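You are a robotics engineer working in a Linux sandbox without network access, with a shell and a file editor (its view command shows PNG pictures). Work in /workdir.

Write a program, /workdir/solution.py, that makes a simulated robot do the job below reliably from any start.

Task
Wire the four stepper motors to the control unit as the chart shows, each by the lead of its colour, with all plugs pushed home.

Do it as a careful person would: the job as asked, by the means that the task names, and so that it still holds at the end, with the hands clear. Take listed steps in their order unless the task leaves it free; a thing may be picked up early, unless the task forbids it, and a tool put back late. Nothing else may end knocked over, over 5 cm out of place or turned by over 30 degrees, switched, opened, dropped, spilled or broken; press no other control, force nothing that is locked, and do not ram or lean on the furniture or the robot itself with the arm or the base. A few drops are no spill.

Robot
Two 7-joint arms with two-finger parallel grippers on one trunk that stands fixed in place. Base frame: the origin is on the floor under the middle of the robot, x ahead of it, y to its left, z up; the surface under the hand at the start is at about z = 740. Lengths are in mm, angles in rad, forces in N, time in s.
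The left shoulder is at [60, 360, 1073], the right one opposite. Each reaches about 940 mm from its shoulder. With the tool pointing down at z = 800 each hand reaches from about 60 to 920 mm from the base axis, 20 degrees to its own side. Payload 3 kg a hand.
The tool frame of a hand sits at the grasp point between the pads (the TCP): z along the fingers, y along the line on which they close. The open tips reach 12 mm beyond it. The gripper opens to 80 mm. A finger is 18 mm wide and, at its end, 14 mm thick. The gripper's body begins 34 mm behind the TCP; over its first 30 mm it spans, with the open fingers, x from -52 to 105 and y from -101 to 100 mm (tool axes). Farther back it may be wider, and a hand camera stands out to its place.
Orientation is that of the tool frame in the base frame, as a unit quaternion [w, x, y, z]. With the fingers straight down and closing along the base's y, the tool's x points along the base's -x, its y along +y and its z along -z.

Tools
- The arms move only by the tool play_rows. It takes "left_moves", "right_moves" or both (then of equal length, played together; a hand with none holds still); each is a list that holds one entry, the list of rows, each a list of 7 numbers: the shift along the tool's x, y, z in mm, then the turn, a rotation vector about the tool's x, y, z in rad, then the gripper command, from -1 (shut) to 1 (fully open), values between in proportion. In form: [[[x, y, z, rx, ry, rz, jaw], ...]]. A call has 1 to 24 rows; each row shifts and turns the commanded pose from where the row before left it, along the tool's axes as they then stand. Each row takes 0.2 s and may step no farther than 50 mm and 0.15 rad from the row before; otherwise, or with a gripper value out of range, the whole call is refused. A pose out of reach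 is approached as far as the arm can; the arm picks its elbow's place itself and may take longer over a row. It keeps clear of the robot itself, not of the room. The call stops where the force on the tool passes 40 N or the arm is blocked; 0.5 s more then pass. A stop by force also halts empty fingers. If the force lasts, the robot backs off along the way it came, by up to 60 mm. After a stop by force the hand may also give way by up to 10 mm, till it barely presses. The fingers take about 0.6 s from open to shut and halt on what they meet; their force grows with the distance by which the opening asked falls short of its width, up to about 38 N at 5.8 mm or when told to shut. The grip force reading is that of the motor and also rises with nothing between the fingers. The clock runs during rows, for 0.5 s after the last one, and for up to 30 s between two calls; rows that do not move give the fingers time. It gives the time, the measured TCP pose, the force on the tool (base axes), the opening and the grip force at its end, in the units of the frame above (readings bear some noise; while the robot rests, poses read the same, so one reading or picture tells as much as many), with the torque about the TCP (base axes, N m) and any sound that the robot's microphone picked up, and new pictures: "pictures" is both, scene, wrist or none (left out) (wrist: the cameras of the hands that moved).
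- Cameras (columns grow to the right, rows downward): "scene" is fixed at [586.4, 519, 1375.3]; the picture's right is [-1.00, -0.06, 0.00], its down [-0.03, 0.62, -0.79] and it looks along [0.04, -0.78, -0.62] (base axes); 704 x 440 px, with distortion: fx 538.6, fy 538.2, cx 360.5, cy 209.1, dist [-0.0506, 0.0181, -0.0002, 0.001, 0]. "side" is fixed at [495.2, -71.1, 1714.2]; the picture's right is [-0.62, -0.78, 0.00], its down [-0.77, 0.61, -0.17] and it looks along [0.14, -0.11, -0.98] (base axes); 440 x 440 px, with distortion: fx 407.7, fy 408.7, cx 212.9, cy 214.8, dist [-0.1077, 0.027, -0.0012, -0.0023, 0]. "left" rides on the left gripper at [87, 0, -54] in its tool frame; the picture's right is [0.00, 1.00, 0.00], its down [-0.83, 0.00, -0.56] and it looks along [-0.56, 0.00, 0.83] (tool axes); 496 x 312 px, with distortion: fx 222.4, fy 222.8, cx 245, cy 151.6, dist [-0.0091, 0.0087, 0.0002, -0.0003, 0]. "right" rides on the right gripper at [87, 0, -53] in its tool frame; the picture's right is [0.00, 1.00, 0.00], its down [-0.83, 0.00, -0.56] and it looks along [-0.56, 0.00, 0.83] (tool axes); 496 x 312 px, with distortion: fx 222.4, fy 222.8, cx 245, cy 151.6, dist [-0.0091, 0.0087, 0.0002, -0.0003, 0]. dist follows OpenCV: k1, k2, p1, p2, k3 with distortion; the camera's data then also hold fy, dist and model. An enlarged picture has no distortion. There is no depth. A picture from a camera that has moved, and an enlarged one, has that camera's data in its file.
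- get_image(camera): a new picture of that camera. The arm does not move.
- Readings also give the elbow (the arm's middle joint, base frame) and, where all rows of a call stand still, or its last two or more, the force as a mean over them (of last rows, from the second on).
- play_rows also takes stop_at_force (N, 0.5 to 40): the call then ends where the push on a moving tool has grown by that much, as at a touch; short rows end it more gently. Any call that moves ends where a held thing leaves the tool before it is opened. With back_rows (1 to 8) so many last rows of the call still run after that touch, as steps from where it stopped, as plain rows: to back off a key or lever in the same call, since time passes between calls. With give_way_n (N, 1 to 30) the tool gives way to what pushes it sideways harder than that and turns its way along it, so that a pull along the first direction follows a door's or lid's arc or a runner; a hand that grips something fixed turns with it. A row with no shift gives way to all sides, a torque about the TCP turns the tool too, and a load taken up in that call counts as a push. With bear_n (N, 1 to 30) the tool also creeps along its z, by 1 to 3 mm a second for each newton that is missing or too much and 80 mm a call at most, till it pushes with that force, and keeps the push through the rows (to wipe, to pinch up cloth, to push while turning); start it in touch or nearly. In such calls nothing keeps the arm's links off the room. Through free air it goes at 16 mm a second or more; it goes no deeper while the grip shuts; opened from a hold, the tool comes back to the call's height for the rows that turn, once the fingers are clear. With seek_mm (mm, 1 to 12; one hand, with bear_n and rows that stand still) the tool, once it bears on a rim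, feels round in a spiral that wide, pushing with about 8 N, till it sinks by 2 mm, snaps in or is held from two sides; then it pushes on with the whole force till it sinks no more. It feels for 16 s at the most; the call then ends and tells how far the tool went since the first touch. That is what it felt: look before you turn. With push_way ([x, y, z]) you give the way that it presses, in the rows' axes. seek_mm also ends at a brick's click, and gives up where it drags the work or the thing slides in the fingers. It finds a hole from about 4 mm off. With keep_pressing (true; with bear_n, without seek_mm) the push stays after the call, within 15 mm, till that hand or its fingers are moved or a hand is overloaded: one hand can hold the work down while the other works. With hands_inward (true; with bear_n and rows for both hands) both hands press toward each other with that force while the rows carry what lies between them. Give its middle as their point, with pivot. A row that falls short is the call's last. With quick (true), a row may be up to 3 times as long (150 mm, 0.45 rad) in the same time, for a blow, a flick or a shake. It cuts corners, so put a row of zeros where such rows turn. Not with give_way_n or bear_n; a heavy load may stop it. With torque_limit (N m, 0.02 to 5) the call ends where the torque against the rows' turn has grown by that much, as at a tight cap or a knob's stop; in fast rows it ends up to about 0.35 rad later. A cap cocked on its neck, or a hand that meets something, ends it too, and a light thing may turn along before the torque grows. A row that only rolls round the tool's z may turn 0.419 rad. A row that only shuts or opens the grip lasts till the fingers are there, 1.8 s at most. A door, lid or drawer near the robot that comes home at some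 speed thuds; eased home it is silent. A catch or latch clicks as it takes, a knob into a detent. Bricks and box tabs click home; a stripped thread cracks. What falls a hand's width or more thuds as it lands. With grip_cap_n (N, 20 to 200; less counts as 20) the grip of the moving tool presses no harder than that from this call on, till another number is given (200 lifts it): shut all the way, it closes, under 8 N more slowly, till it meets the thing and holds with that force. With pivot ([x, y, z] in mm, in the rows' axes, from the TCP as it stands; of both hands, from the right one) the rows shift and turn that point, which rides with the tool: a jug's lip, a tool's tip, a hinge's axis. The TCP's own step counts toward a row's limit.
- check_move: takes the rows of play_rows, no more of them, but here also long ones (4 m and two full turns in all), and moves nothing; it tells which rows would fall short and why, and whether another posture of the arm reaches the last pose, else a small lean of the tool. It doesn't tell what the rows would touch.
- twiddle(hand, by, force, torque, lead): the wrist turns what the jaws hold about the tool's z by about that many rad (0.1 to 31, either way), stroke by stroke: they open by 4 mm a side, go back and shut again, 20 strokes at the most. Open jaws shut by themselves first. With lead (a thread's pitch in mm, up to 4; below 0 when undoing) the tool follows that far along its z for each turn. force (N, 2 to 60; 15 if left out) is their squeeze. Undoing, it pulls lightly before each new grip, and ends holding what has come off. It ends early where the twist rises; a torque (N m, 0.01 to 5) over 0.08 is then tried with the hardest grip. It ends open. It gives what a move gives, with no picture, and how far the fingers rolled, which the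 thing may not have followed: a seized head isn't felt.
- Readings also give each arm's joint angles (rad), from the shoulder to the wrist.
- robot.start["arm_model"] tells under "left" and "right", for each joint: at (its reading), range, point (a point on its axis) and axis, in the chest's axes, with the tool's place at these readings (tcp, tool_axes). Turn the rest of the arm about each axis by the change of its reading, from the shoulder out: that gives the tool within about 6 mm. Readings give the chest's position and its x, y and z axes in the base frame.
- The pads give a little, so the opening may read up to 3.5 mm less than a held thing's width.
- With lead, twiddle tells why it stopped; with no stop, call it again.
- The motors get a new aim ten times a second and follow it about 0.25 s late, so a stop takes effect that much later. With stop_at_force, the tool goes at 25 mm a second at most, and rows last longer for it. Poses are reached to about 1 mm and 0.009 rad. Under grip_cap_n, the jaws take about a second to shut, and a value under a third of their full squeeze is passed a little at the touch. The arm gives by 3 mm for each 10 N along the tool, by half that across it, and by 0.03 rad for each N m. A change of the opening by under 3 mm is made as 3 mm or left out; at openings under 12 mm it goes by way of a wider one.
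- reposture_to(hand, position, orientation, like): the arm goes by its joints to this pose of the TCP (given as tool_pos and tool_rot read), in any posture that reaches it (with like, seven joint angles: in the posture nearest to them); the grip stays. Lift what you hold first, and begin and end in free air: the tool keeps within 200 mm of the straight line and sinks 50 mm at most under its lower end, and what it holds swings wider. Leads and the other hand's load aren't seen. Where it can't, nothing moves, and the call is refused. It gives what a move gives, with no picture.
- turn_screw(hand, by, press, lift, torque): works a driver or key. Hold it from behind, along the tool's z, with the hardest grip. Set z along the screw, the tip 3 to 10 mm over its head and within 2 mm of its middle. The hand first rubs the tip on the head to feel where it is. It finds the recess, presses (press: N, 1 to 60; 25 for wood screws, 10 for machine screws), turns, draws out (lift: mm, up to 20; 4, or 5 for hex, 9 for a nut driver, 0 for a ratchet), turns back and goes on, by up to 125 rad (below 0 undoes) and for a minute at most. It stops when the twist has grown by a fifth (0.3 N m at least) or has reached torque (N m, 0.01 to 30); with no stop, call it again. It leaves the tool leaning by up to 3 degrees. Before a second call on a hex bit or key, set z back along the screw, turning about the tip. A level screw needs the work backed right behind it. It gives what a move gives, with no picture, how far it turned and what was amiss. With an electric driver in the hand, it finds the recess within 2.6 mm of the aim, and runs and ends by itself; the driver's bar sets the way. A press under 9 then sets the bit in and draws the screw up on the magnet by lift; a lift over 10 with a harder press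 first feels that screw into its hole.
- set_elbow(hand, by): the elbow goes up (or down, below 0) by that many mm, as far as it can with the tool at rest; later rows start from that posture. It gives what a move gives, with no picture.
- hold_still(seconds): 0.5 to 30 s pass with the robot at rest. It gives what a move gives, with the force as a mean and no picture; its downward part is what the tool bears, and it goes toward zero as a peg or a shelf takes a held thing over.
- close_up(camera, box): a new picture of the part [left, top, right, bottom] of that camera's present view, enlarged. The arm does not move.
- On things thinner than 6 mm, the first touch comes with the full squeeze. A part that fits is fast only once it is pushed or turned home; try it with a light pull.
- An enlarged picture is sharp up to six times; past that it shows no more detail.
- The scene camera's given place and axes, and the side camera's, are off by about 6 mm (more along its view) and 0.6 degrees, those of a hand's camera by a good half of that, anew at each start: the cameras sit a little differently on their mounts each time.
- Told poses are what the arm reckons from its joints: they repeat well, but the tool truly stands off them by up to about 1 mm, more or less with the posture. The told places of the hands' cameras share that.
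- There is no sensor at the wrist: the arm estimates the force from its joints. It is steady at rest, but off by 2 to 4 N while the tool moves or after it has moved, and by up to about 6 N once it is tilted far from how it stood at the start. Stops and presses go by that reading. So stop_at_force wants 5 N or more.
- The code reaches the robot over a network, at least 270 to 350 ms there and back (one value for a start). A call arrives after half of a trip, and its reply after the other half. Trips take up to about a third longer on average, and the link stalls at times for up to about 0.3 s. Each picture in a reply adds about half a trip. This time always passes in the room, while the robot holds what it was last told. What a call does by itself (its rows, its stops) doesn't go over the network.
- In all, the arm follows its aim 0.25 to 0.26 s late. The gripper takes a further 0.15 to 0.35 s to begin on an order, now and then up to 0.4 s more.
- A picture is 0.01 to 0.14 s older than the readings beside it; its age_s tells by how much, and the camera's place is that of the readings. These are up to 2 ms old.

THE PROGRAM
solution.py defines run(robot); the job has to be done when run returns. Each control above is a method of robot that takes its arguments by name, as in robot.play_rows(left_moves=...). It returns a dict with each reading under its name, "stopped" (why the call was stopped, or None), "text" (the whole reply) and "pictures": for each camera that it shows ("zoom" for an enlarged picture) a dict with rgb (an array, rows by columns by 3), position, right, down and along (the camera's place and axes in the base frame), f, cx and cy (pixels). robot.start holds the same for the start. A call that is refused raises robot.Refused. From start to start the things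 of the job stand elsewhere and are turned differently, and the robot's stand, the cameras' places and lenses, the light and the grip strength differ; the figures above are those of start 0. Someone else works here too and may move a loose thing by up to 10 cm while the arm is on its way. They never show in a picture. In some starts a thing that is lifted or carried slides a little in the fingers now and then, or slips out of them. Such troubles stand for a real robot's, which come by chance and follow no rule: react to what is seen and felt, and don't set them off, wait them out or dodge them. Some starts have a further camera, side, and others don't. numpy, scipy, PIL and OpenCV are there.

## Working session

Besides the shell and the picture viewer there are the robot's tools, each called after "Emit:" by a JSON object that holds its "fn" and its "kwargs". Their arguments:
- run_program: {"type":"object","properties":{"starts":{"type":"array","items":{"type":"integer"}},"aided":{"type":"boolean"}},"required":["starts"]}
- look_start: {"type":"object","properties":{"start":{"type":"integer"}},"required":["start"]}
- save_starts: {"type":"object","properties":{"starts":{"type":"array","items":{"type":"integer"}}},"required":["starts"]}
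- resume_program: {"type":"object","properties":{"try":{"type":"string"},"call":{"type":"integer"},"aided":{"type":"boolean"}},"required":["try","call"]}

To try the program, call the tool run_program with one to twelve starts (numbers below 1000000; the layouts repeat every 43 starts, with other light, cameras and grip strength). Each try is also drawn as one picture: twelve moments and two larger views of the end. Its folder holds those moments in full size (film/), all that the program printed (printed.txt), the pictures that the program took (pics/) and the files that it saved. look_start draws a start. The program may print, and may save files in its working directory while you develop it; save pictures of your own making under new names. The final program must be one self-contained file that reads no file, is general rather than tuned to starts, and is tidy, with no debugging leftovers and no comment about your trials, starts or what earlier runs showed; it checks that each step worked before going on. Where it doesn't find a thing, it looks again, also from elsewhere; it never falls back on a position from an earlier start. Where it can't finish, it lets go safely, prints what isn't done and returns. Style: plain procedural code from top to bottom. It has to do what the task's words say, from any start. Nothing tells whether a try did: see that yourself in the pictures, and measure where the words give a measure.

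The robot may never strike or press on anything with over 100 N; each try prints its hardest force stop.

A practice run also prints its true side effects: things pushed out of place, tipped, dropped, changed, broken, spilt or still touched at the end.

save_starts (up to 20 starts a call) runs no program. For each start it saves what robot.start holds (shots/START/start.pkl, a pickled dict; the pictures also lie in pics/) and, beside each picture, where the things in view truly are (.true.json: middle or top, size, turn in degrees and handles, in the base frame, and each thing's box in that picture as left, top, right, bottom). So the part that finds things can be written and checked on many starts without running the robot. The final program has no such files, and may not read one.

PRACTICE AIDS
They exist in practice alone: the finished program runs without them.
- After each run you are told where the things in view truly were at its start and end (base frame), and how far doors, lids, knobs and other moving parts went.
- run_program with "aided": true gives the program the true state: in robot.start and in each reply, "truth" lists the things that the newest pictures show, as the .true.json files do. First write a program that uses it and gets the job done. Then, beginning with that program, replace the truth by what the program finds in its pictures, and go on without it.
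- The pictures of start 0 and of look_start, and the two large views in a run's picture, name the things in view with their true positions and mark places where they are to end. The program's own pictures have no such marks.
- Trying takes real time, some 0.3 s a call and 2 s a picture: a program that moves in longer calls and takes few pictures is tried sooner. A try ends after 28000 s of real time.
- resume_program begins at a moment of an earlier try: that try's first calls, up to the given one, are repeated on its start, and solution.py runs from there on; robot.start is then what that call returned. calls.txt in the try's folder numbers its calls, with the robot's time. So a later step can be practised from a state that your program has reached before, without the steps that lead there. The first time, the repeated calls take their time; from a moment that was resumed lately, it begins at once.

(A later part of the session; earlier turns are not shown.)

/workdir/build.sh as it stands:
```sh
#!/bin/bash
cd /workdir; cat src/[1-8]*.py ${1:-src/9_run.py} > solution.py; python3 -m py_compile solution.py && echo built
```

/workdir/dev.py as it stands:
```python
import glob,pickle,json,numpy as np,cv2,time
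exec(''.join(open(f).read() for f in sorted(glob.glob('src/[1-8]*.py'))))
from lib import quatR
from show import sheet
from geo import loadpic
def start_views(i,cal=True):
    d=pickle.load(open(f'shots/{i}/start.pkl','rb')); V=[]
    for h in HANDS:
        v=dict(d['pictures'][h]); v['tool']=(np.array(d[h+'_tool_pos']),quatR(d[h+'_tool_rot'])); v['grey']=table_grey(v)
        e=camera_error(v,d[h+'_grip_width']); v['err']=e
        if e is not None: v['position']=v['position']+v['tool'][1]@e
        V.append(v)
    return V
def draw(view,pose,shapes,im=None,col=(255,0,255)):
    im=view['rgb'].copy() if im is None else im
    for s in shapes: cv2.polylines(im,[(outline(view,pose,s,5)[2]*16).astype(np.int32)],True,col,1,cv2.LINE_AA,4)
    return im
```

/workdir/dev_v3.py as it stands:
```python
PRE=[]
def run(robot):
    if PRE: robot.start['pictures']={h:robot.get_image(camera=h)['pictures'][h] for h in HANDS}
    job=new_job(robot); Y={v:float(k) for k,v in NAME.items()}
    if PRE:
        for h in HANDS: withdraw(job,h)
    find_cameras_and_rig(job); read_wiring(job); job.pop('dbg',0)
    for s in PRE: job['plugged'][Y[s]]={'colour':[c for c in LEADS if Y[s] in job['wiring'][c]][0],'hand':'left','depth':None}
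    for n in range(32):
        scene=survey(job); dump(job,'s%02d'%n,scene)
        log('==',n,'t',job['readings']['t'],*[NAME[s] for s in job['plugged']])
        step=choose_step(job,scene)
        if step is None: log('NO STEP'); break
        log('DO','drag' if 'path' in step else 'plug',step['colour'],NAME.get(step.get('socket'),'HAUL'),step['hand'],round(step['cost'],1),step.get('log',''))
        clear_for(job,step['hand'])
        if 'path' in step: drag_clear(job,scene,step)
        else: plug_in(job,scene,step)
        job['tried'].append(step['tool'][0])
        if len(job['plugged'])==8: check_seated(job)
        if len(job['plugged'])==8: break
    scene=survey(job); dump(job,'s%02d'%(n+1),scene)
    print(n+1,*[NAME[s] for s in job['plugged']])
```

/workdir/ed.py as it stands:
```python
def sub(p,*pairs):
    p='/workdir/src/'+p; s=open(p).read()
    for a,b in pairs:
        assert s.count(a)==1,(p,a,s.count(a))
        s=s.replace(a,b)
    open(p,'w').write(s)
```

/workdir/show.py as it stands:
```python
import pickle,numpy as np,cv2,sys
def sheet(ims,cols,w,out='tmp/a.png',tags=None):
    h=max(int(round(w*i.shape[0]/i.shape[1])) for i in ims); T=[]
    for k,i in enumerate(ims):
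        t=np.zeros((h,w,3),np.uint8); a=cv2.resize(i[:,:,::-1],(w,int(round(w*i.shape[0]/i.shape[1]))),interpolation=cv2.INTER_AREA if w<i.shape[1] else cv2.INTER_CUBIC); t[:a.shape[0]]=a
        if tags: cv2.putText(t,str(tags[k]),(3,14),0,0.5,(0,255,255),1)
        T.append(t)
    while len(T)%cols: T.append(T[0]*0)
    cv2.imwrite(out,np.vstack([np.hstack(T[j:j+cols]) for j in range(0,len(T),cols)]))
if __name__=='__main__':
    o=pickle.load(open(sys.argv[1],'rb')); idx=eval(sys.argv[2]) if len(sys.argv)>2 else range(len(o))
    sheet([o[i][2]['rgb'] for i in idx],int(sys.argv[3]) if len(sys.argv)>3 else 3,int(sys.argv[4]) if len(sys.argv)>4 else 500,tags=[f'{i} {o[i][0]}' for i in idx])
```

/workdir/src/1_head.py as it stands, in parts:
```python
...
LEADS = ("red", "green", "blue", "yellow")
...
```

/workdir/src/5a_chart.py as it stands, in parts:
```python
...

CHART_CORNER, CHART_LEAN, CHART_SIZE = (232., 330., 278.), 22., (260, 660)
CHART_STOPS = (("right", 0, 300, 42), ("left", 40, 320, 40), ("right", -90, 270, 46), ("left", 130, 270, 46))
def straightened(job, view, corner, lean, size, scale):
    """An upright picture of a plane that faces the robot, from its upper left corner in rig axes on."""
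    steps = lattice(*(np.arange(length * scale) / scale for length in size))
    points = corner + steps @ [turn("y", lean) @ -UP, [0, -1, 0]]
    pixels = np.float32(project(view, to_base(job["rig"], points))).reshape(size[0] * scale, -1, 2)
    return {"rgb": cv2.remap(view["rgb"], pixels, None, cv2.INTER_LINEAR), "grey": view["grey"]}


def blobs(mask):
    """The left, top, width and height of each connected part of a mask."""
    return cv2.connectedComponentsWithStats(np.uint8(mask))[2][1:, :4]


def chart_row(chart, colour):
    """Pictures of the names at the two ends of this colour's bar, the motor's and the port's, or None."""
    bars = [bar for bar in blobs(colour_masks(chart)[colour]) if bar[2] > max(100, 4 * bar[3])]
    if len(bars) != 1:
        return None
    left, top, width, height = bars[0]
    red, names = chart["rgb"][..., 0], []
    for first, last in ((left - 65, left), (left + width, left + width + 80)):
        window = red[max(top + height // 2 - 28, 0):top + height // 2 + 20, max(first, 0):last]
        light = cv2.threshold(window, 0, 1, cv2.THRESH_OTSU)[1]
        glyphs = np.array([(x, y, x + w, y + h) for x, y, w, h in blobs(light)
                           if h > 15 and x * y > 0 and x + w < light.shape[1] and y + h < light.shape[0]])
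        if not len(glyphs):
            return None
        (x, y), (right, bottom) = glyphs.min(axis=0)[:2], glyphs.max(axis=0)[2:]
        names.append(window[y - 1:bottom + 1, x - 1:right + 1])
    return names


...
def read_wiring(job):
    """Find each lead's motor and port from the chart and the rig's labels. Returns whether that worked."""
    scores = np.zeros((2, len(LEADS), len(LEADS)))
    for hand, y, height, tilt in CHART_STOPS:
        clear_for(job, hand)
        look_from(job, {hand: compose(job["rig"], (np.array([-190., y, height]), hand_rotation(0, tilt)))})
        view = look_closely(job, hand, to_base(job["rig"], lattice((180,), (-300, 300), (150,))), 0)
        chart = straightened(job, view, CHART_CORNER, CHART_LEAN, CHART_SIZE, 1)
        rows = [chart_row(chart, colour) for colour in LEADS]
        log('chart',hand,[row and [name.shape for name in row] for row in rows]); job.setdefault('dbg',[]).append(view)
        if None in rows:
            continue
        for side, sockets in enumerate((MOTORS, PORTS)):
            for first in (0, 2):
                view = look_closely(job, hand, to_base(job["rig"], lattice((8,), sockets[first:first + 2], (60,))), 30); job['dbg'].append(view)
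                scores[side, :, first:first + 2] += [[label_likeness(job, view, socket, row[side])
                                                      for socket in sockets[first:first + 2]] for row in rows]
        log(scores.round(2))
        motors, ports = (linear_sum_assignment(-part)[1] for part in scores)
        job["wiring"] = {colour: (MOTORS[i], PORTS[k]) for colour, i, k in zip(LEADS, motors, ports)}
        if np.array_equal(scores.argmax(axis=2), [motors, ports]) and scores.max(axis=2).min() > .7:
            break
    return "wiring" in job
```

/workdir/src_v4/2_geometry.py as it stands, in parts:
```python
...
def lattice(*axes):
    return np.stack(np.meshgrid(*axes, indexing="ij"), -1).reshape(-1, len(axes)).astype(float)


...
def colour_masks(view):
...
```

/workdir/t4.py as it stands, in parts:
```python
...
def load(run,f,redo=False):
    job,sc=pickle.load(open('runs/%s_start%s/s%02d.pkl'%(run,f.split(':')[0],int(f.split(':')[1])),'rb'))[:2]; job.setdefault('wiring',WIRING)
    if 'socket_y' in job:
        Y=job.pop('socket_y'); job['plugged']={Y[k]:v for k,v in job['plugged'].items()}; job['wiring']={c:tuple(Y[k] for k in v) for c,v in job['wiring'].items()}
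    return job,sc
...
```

Emit:
{"fn": "run_program", "kwargs": {"starts": [43,48,61,69]}}

```text
start 43: the program ran to its end; ended at 12 s after 11 calls; force stops 0; side effects: none; picture: runs/023_start43/film.png
truly, at the start (base frame, mm): red lead middle [635.0, 92.0, 742.0]; red plug middle [627.0, -25.0, 746.0], turned -173.0 degrees; red plug middle [672.0, -20.0, 746.0], turned -173.0 degrees; green lead middle [736.0, -291.0, 742.0]; green plug middle [694.0, -180.0, 746.0], turned 10.0 degrees; green plug middle [740.0, -173.0, 746.0], turned 9.0 degrees; blue lead middle [746.0, 46.0, 742.0]; blue plug middle [709.0, -65.0, 746.0], turned 173.0 degrees; blue plug middle [754.0, -71.0, 746.0], turned 173.0 degrees; yellow lead middle [662.0, -206.0, 742.0]; yellow plug middle [625.0, -96.0, 746.0], turned 13.0 degrees; yellow plug middle [670.0, -86.0, 746.0], turned 13.0 degrees; levelling nut middle [641.0, 198.0, 747.0], turned 0.0 degrees; levelling nut middle [713.0, 210.0, 747.0], turned 0.0 degrees; levelling nut middle [641.0, 273.0, 747.0], turned 0.0 degrees; linear bearing middle [789.0, 215.0, 751.0], turned -90.0 degrees
truly, at the end (base frame, mm): red lead middle [635.0, 92.0, 742.0]; red plug middle [627.0, -25.0, 746.0], turned -173.0 degrees; red plug middle [672.0, -20.0, 746.0], turned -173.0 degrees; green lead middle [736.0, -291.0, 742.0]; green plug middle [694.0, -180.0, 746.0], turned 10.0 degrees; green plug middle [740.0, -173.0, 746.0], turned 9.0 degrees; blue lead middle [746.0, 46.0, 742.0]; blue plug middle [709.0, -65.0, 746.0], turned 173.0 degrees; blue plug middle [754.0, -71.0, 746.0], turned 173.0 degrees; yellow lead middle [662.0, -206.0, 742.0]; yellow plug middle [625.0, -96.0,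 746.0], turned 13.0 degrees; yellow plug middle [670.0, -86.0, 746.0], turned 13.0 degrees; levelling nut middle [641.0, 273.0, 747.0], turned 0.0 degrees; levelling nut middle [713.0, 285.0, 747.0], turned 0.0 degrees; levelling nut middle [641.0, 198.0, 747.0], turned 0.0 degrees; heated bed middle [755.0, 450.0, 759.0], turned -90.0 degrees
True 7.7 ['X', 'M1', 'Y', 'M2', 'Z', 'M3', 'E', 'M4']

start 48: the program ran to its end; ended at 13 s after 11 calls; force stops 0; side effects: none; picture: runs/023_start48/film.png
truly, at the start (base frame, mm): red lead middle [644.0, 148.0, 742.0]; red plug middle [616.0, 34.0, 746.0], turned 177.0 degrees; red plug middle [662.0, 32.0, 746.0], turned 177.0 degrees; green lead middle [687.0, -280.0, 745.0]; green plug middle [699.0, -160.0, 746.0], turned -15.0 degrees; green plug middle [743.0, -177.0, 746.0], turned -16.0 degrees; blue lead middle [693.0, 47.0, 743.0]; blue plug middle [648.0, -65.0, 746.0], turned -168.0 degrees; blue plug middle [693.0, -56.0, 746.0], turned -168.0 degrees; yellow lead middle [648.0, -288.0, 742.0]; yellow plug middle [587.0, -194.0, 746.0], turned 18.0 degrees; yellow plug middle [625.0, -167.0, 746.0], turned 16.0 degrees; levelling nut middle [641.0, 248.0, 747.0], turned 0.0 degrees; levelling nut middle [713.0, 260.0, 747.0], turned 0.0 degrees; levelling nut middle [641.0, 323.0, 747.0], turned 0.0 degrees; levelling nut middle [713.0, 335.0, 747.0], turned 0.0 degrees
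truly, at the end (base frame, mm): red lead middle [644.0, 148.0, 742.0]; red plug middle [616.0, 34.0, 746.0], turned 177.0 degrees; red plug middle [662.0, 32.0, 746.0], turned 177.0 degrees; green lead middle [687.0, -280.0, 745.0]; green plug middle [699.0, -160.0, 746.0], turned -15.0 degrees; green plug middle [743.0, -177.0, 746.0], turned -16.0 degrees; blue lead middle [693.0, 47.0, 743.0]; blue plug middle [648.0, -65.0, 746.0], turned -168.0 degrees; blue plug middle [693.0, -56.0, 746.0], turned -168.0 degrees; yellow lead middle [648.0, -288.0, 742.0]; yellow plug middle [587.0, -194.0, 746.0], turned 18.0 degrees; yellow plug middle [625.0, -167.0, 746.0], turned 16.0 degrees; levelling nut middle [641.0, 323.0, 747.0], turned 0.0 degrees; levelling nut middle [641.0, 248.0, 747.0], turned 0.0 degrees; levelling nut middle [713.0, 335.0, 747.0], turned 0.0 degrees; levelling nut middle [713.0, 260.0, 747.0], turned 0.0 degrees
True 8.8 ['X', 'M1', 'Y', 'M2', 'Z', 'M3', 'E', 'M4']

start 61: the program ran to its end; ended at 27 s after 19 calls; force stops 0; side effects: none; picture: runs/023_start61/film.png
truly, at the start (base frame, mm): red lead middle [666.0, 147.0, 742.0]; red plug middle [609.0, 44.0, 746.0], turned 162.0 degrees; red plug middle [653.0, 30.0, 746.0], turned 162.0 degrees; green lead middle [720.0, -247.0, 743.0]; green plug middle [686.0, -134.0, 746.0], turned 5.0 degrees; green plug middle [732.0, -129.0, 747.0], turned 6.0 degrees; blue lead middle [765.0, 182.0, 763.0]; blue plug middle [703.0, 92.0, 747.0], turned 154.0 degrees; blue plug middle [744.0, 72.0, 746.0], turned 154.0 degrees; yellow lead middle [734.0, -150.0, 742.0]; yellow plug middle [702.0, -36.0, 746.0], turned 4.0 degrees; yellow plug middle [748.0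, -33.0, 746.0], turned 4.0 degrees; levelling nut middle [641.0, 298.0, 747.0], turned 0.0 degrees; levelling nut middle [713.0, 310.0, 747.0], turned 0.0 degrees; levelling nut middle [641.0, 373.0, 747.0], turned 0.0 degrees; levelling nut middle [713.0, 385.0, 747.0], turned 0.0 degrees
truly, at the end (base frame, mm): red lead middle [666.0, 147.0, 742.0]; red plug middle [609.0, 44.0, 746.0], turned 162.0 degrees; red plug middle [653.0, 30.0, 746.0], turned 162.0 degrees; green lead middle [720.0, -247.0, 743.0]; green plug middle [686.0, -134.0, 746.0], turned 5.0 degrees; green plug middle [732.0, -129.0, 747.0], turned 6.0 degrees; blue lead middle [765.0, 182.0, 763.0]; blue plug middle [703.0, 92.0, 747.0], turned 154.0 degrees; blue plug middle [744.0, 72.0, 746.0], turned 154.0 degrees; yellow lead middle [734.0, -150.0, 742.0]; yellow plug middle [702.0, -36.0, 746.0], turned 4.0 degrees; yellow plug middle [748.0, -33.0, 746.0], turned 4.0 degrees; levelling nut middle [641.0, 373.0, 747.0], turned 0.0 degrees; levelling nut middle [641.0, 298.0, 747.0], turned 0.0 degrees; levelling nut middle [713.0, 385.0, 747.0], turned 0.0 degrees; levelling nut middle [713.0, 310.0, 747.0], turned 0.0 degrees
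True 23.6 ['X', 'M1', 'Y', 'M2', 'Z', 'M3', 'E', 'M4']

start 69: the program ran to its end; ended at 12 s after 11 calls; force stops 0; side effects: none; picture: runs/023_start69/film.png
truly, at the start (base frame, mm): red lead middle [647.0, 95.0, 742.0]; red plug middle [619.0, -19.0, 746.0], turned 178.0 degrees; red plug middle [665.0, -21.0, 746.0], turned 178.0 degrees; green lead middle [728.0, -238.0, 742.0]; green plug middle [711.0, -122.0, 746.0], turned -4.0 degrees; green plug middle [757.0, -121.0, 746.0], turned -5.0 degrees; blue lead middle [748.0, 134.0, 742.0]; blue plug middle [708.0, 23.0, 746.0], turned 172.0 degrees; blue plug middle [753.0, 16.0, 746.0], turned 171.0 degrees; yellow lead middle [641.0, -280.0, 742.0]; yellow plug middle [601.0, -159.0, 746.0], turned 16.0 degrees; yellow plug middle [646.0, -174.0, 746.0], turned 15.0 degrees; levelling nut middle [641.0, 248.0, 747.0], turned 0.0 degrees; levelling nut middle [713.0, 260.0, 747.0], turned 0.0 degrees; levelling nut middle [641.0, 323.0, 747.0], turned 0.0 degrees; linear bearing middle [789.0, 265.0, 751.0], turned -90.0 degrees
truly, at the end (base frame, mm): red lead middle [647.0, 95.0, 742.0]; red plug middle [619.0, -19.0, 746.0], turned 178.0 degrees; red plug middle [665.0, -21.0, 746.0], turned 178.0 degrees; green lead middle [728.0, -238.0, 742.0]; green plug middle [711.0, -122.0, 746.0], turned -4.0 degrees; green plug middle [757.0, -121.0, 746.0], turned -5.0 degrees; blue lead middle [748.0, 134.0, 742.0]; blue plug middle [708.0, 23.0, 746.0], turned 172.0 degrees; blue plug middle [753.0, 16.0, 746.0], turned 171.0 degrees; yellow lead middle [641.0, -280.0, 742.0]; yellow plug middle [601.0, -159.0, 746.0], turned 16.0 degrees; yellow plug middle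 [646.0, -174.0, 746.0], turned 15.0 degrees; levelling nut middle [641.0, 323.0, 747.0], turned 0.0 degrees; levelling nut middle [641.0, 248.0, 747.0], turned 0.0 degrees; levelling nut middle [713.0, 335.0, 747.0], turned 0.0 degrees; levelling nut middle [713.0, 260.0, 747.0], turned 0.0 degrees
True 8.7 ['X', 'M1', 'Y', 'M2', 'Z', 'M3', 'E', 'M4']
```

```bash
cd /workdir && cat runs/023_start48/log.txt; cat runs/023_start61/log.txt | head -32; cat > tr2.py <<'E'
from dev import *
import sys
ims=[]
for r in sys.argv[1:]:
    job=pickle.load(open('runs/%s/chart.pkl'%r,'rb')); D=job['dbg']
    ims+=[straightened(job,D[0],CHART_CORNER,CHART_LEAN,CHART_SIZE,1)['rgb'],D[0]['rgb'][::-1,::-1].copy(),D[1]['rgb'][::-1,::-1].copy()]
sheet(ims,3,520)
E
python3 tr2.py 023_start43 023_start48 023_start61
```

```text
chart right [[(28, 26), (26, 48)], [(28, 26), (27, 48)], [(28, 24), (28, 47)], [(30, 25), (28, 50)]]
[[[0.55 0.96 0.42 0.55]
  [0.48 0.65 0.47 0.95]
  [0.95 0.57 0.48 0.58]
  [0.52 0.5  0.93 0.49]]

 [[0.93 0.74 0.76 0.65]
  [0.79 0.94 0.84 0.62]
  [0.76 0.82 0.93 0.69]
  [0.68 0.62 0.68 0.92]]]
chart right [[(28, 26), (30, 58)], [(27, 24), (31, 57)], [(29, 24), (32, 57)], None]
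chart left [[(28, 26), (31, 58)], [(28, 25), (32, 57)], None, None]
chart right [[(27, 25), (29, 57)], [(27, 24), (30, 55)], [(28, 24), (31, 55)], [(29, 25), (33, 59)]]
[[[0.53 0.85 0.36 0.59]
  [0.49 0.63 0.44 0.87]
  [0.71 0.58 0.47 0.49]
  [0.39 0.4  0.89 0.48]]

 [[0.94 0.77 0.75 0.68]
  [0.74 0.95 0.81 0.58]
  [0.75 0.84 0.92 0.64]
  [0.66 0.64 0.71 0.93]]]
```

View /workdir/tmp/a.png

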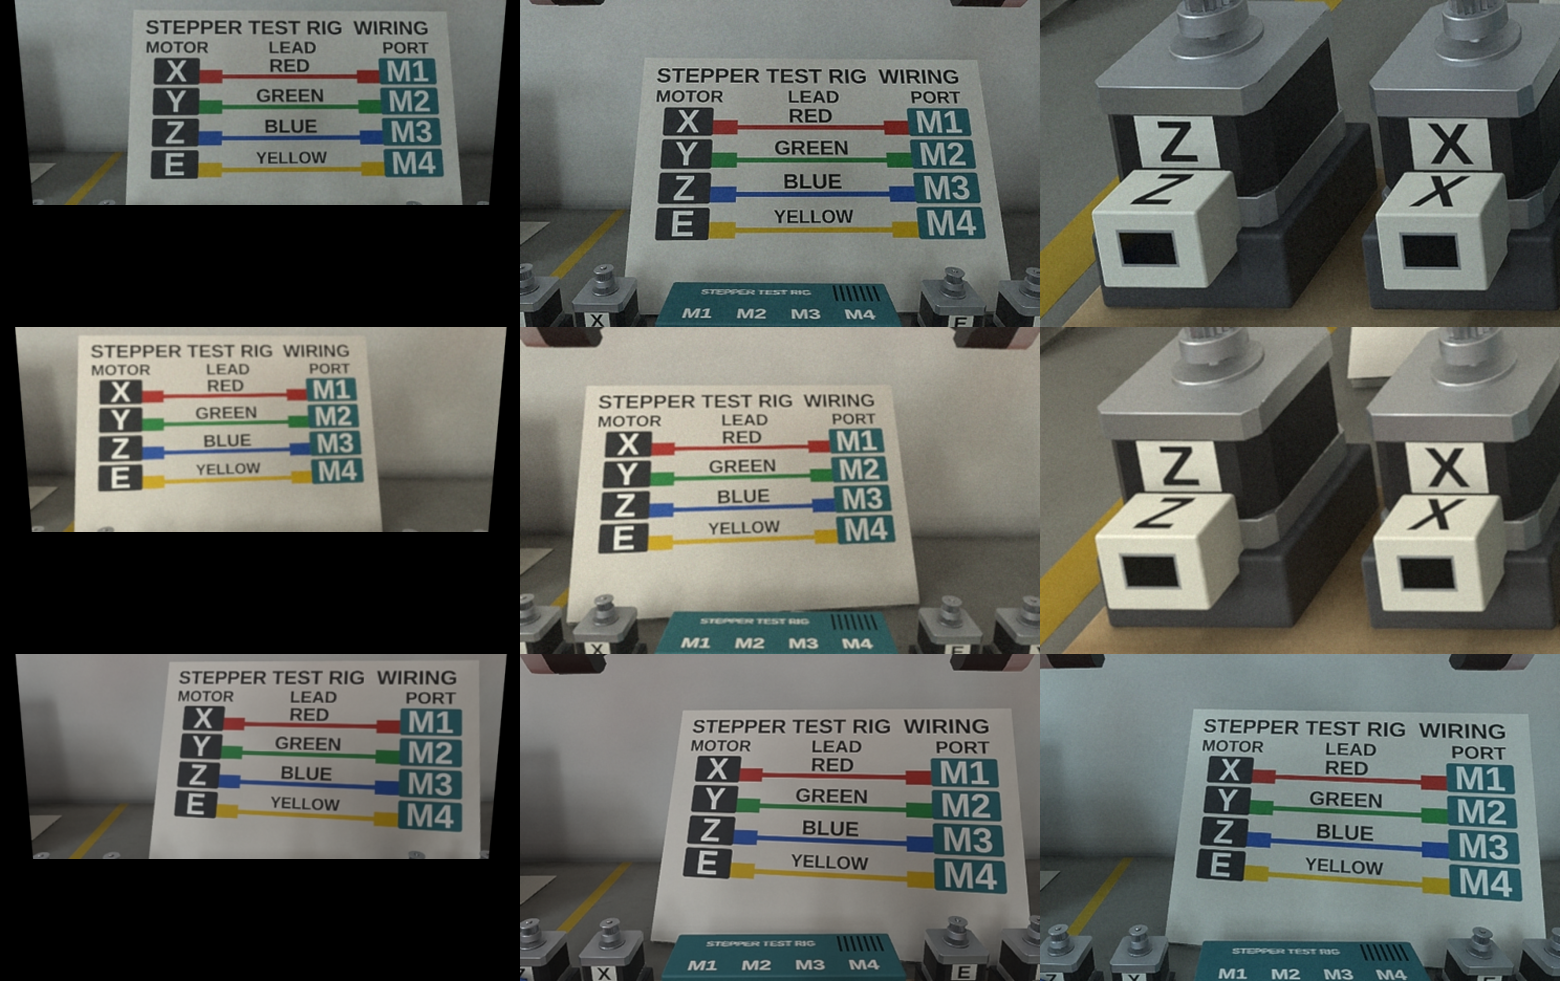

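```bash
cd /workdir && python3 - <<'E'
from ed import sub
sub('5a_chart.py',
('''    bars = [bar for bar in blobs(colour_masks(chart)[colour]) if bar[2] > max(100, 4 * bar[3])]
''','''    mask = colour_masks(chart)[colour]
    bars = [bar for bar in blobs(mask) if bar[2] > max(100, 3 * bar[3])]
'''),
('''    red, names = chart["rgb"][..., 0], []
    for first, last in ((left - 65, left), (left + width, left + width + 80)):
        window = red[max(top + height // 2 - 28, 0):top + height // 2 + 20, max(first, 0):last]
''','''    names = []
    for end, before, after in ((left, 70, 4), (left + width - 1, 4, 90)):
        level = top + int(np.nonzero(mask[top:top + height, max(end - 8, 0):end + 9])[0].mean())
        window = chart["rgb"][max(level - 33, 0):level + 24, max(end - before, 0):end + after, 0]
'''),
('''lattice((180,), (-300, 300), (150,))''','''lattice((180,), (-320, 320), (140,))'''),
('''(232., 330., 278.), 22., (260, 660)''','''(245., 340., 310.), 22., (290, 680)'''))
E
cat > tr3.py <<'E'
from dev import *
import sys
for r in sys.argv[1:]:
    job=pickle.load(open('runs/%s/chart.pkl'%r,'rb'))
    for v in job['dbg']:
        if v['f']<700:
            ch=straightened(job,v,CHART_CORNER,CHART_LEAN,CHART_SIZE,1); rows=[chart_row(ch,c) for c in LEADS]; print(r,[row and [n.shape for n in row] for row in rows])
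E
python3 tr3.py 023_start43 023_start48 023_start61 023_start69; ./build.sh dev_v3.py
```

```text
023_start43 [[(29, 27), (28, 55)], [(30, 27), (29, 54)], [(30, 25), (30, 53)], [(31, 26), (30, 57)]]
023_start48 [[(28, 26), (27, 48)], [(28, 25), (27, 48)], [(29, 24), (27, 47)], [(29, 25), (28, 50)]]
023_start61 [[(28, 26), (30, 58)], [(28, 24), (31, 57)], [(29, 24), (31, 57)], [(29, 25), (34, 60)]]
023_start61 [[(27, 26), (31, 58)], [(28, 24), (31, 57)], [(30, 24), (32, 57)], [(30, 25), (34, 60)]]
023_start61 [[(27, 26), (29, 55)], [(28, 23), (31, 55)], [(28, 24), (31, 55)], [(29, 24), (33, 59)]]
023_start69 [[(29, 26), (27, 51)], [(29, 25), (28, 50)], [(30, 24), (28, 49)], [(31, 26), (30, 52)]]
built
```

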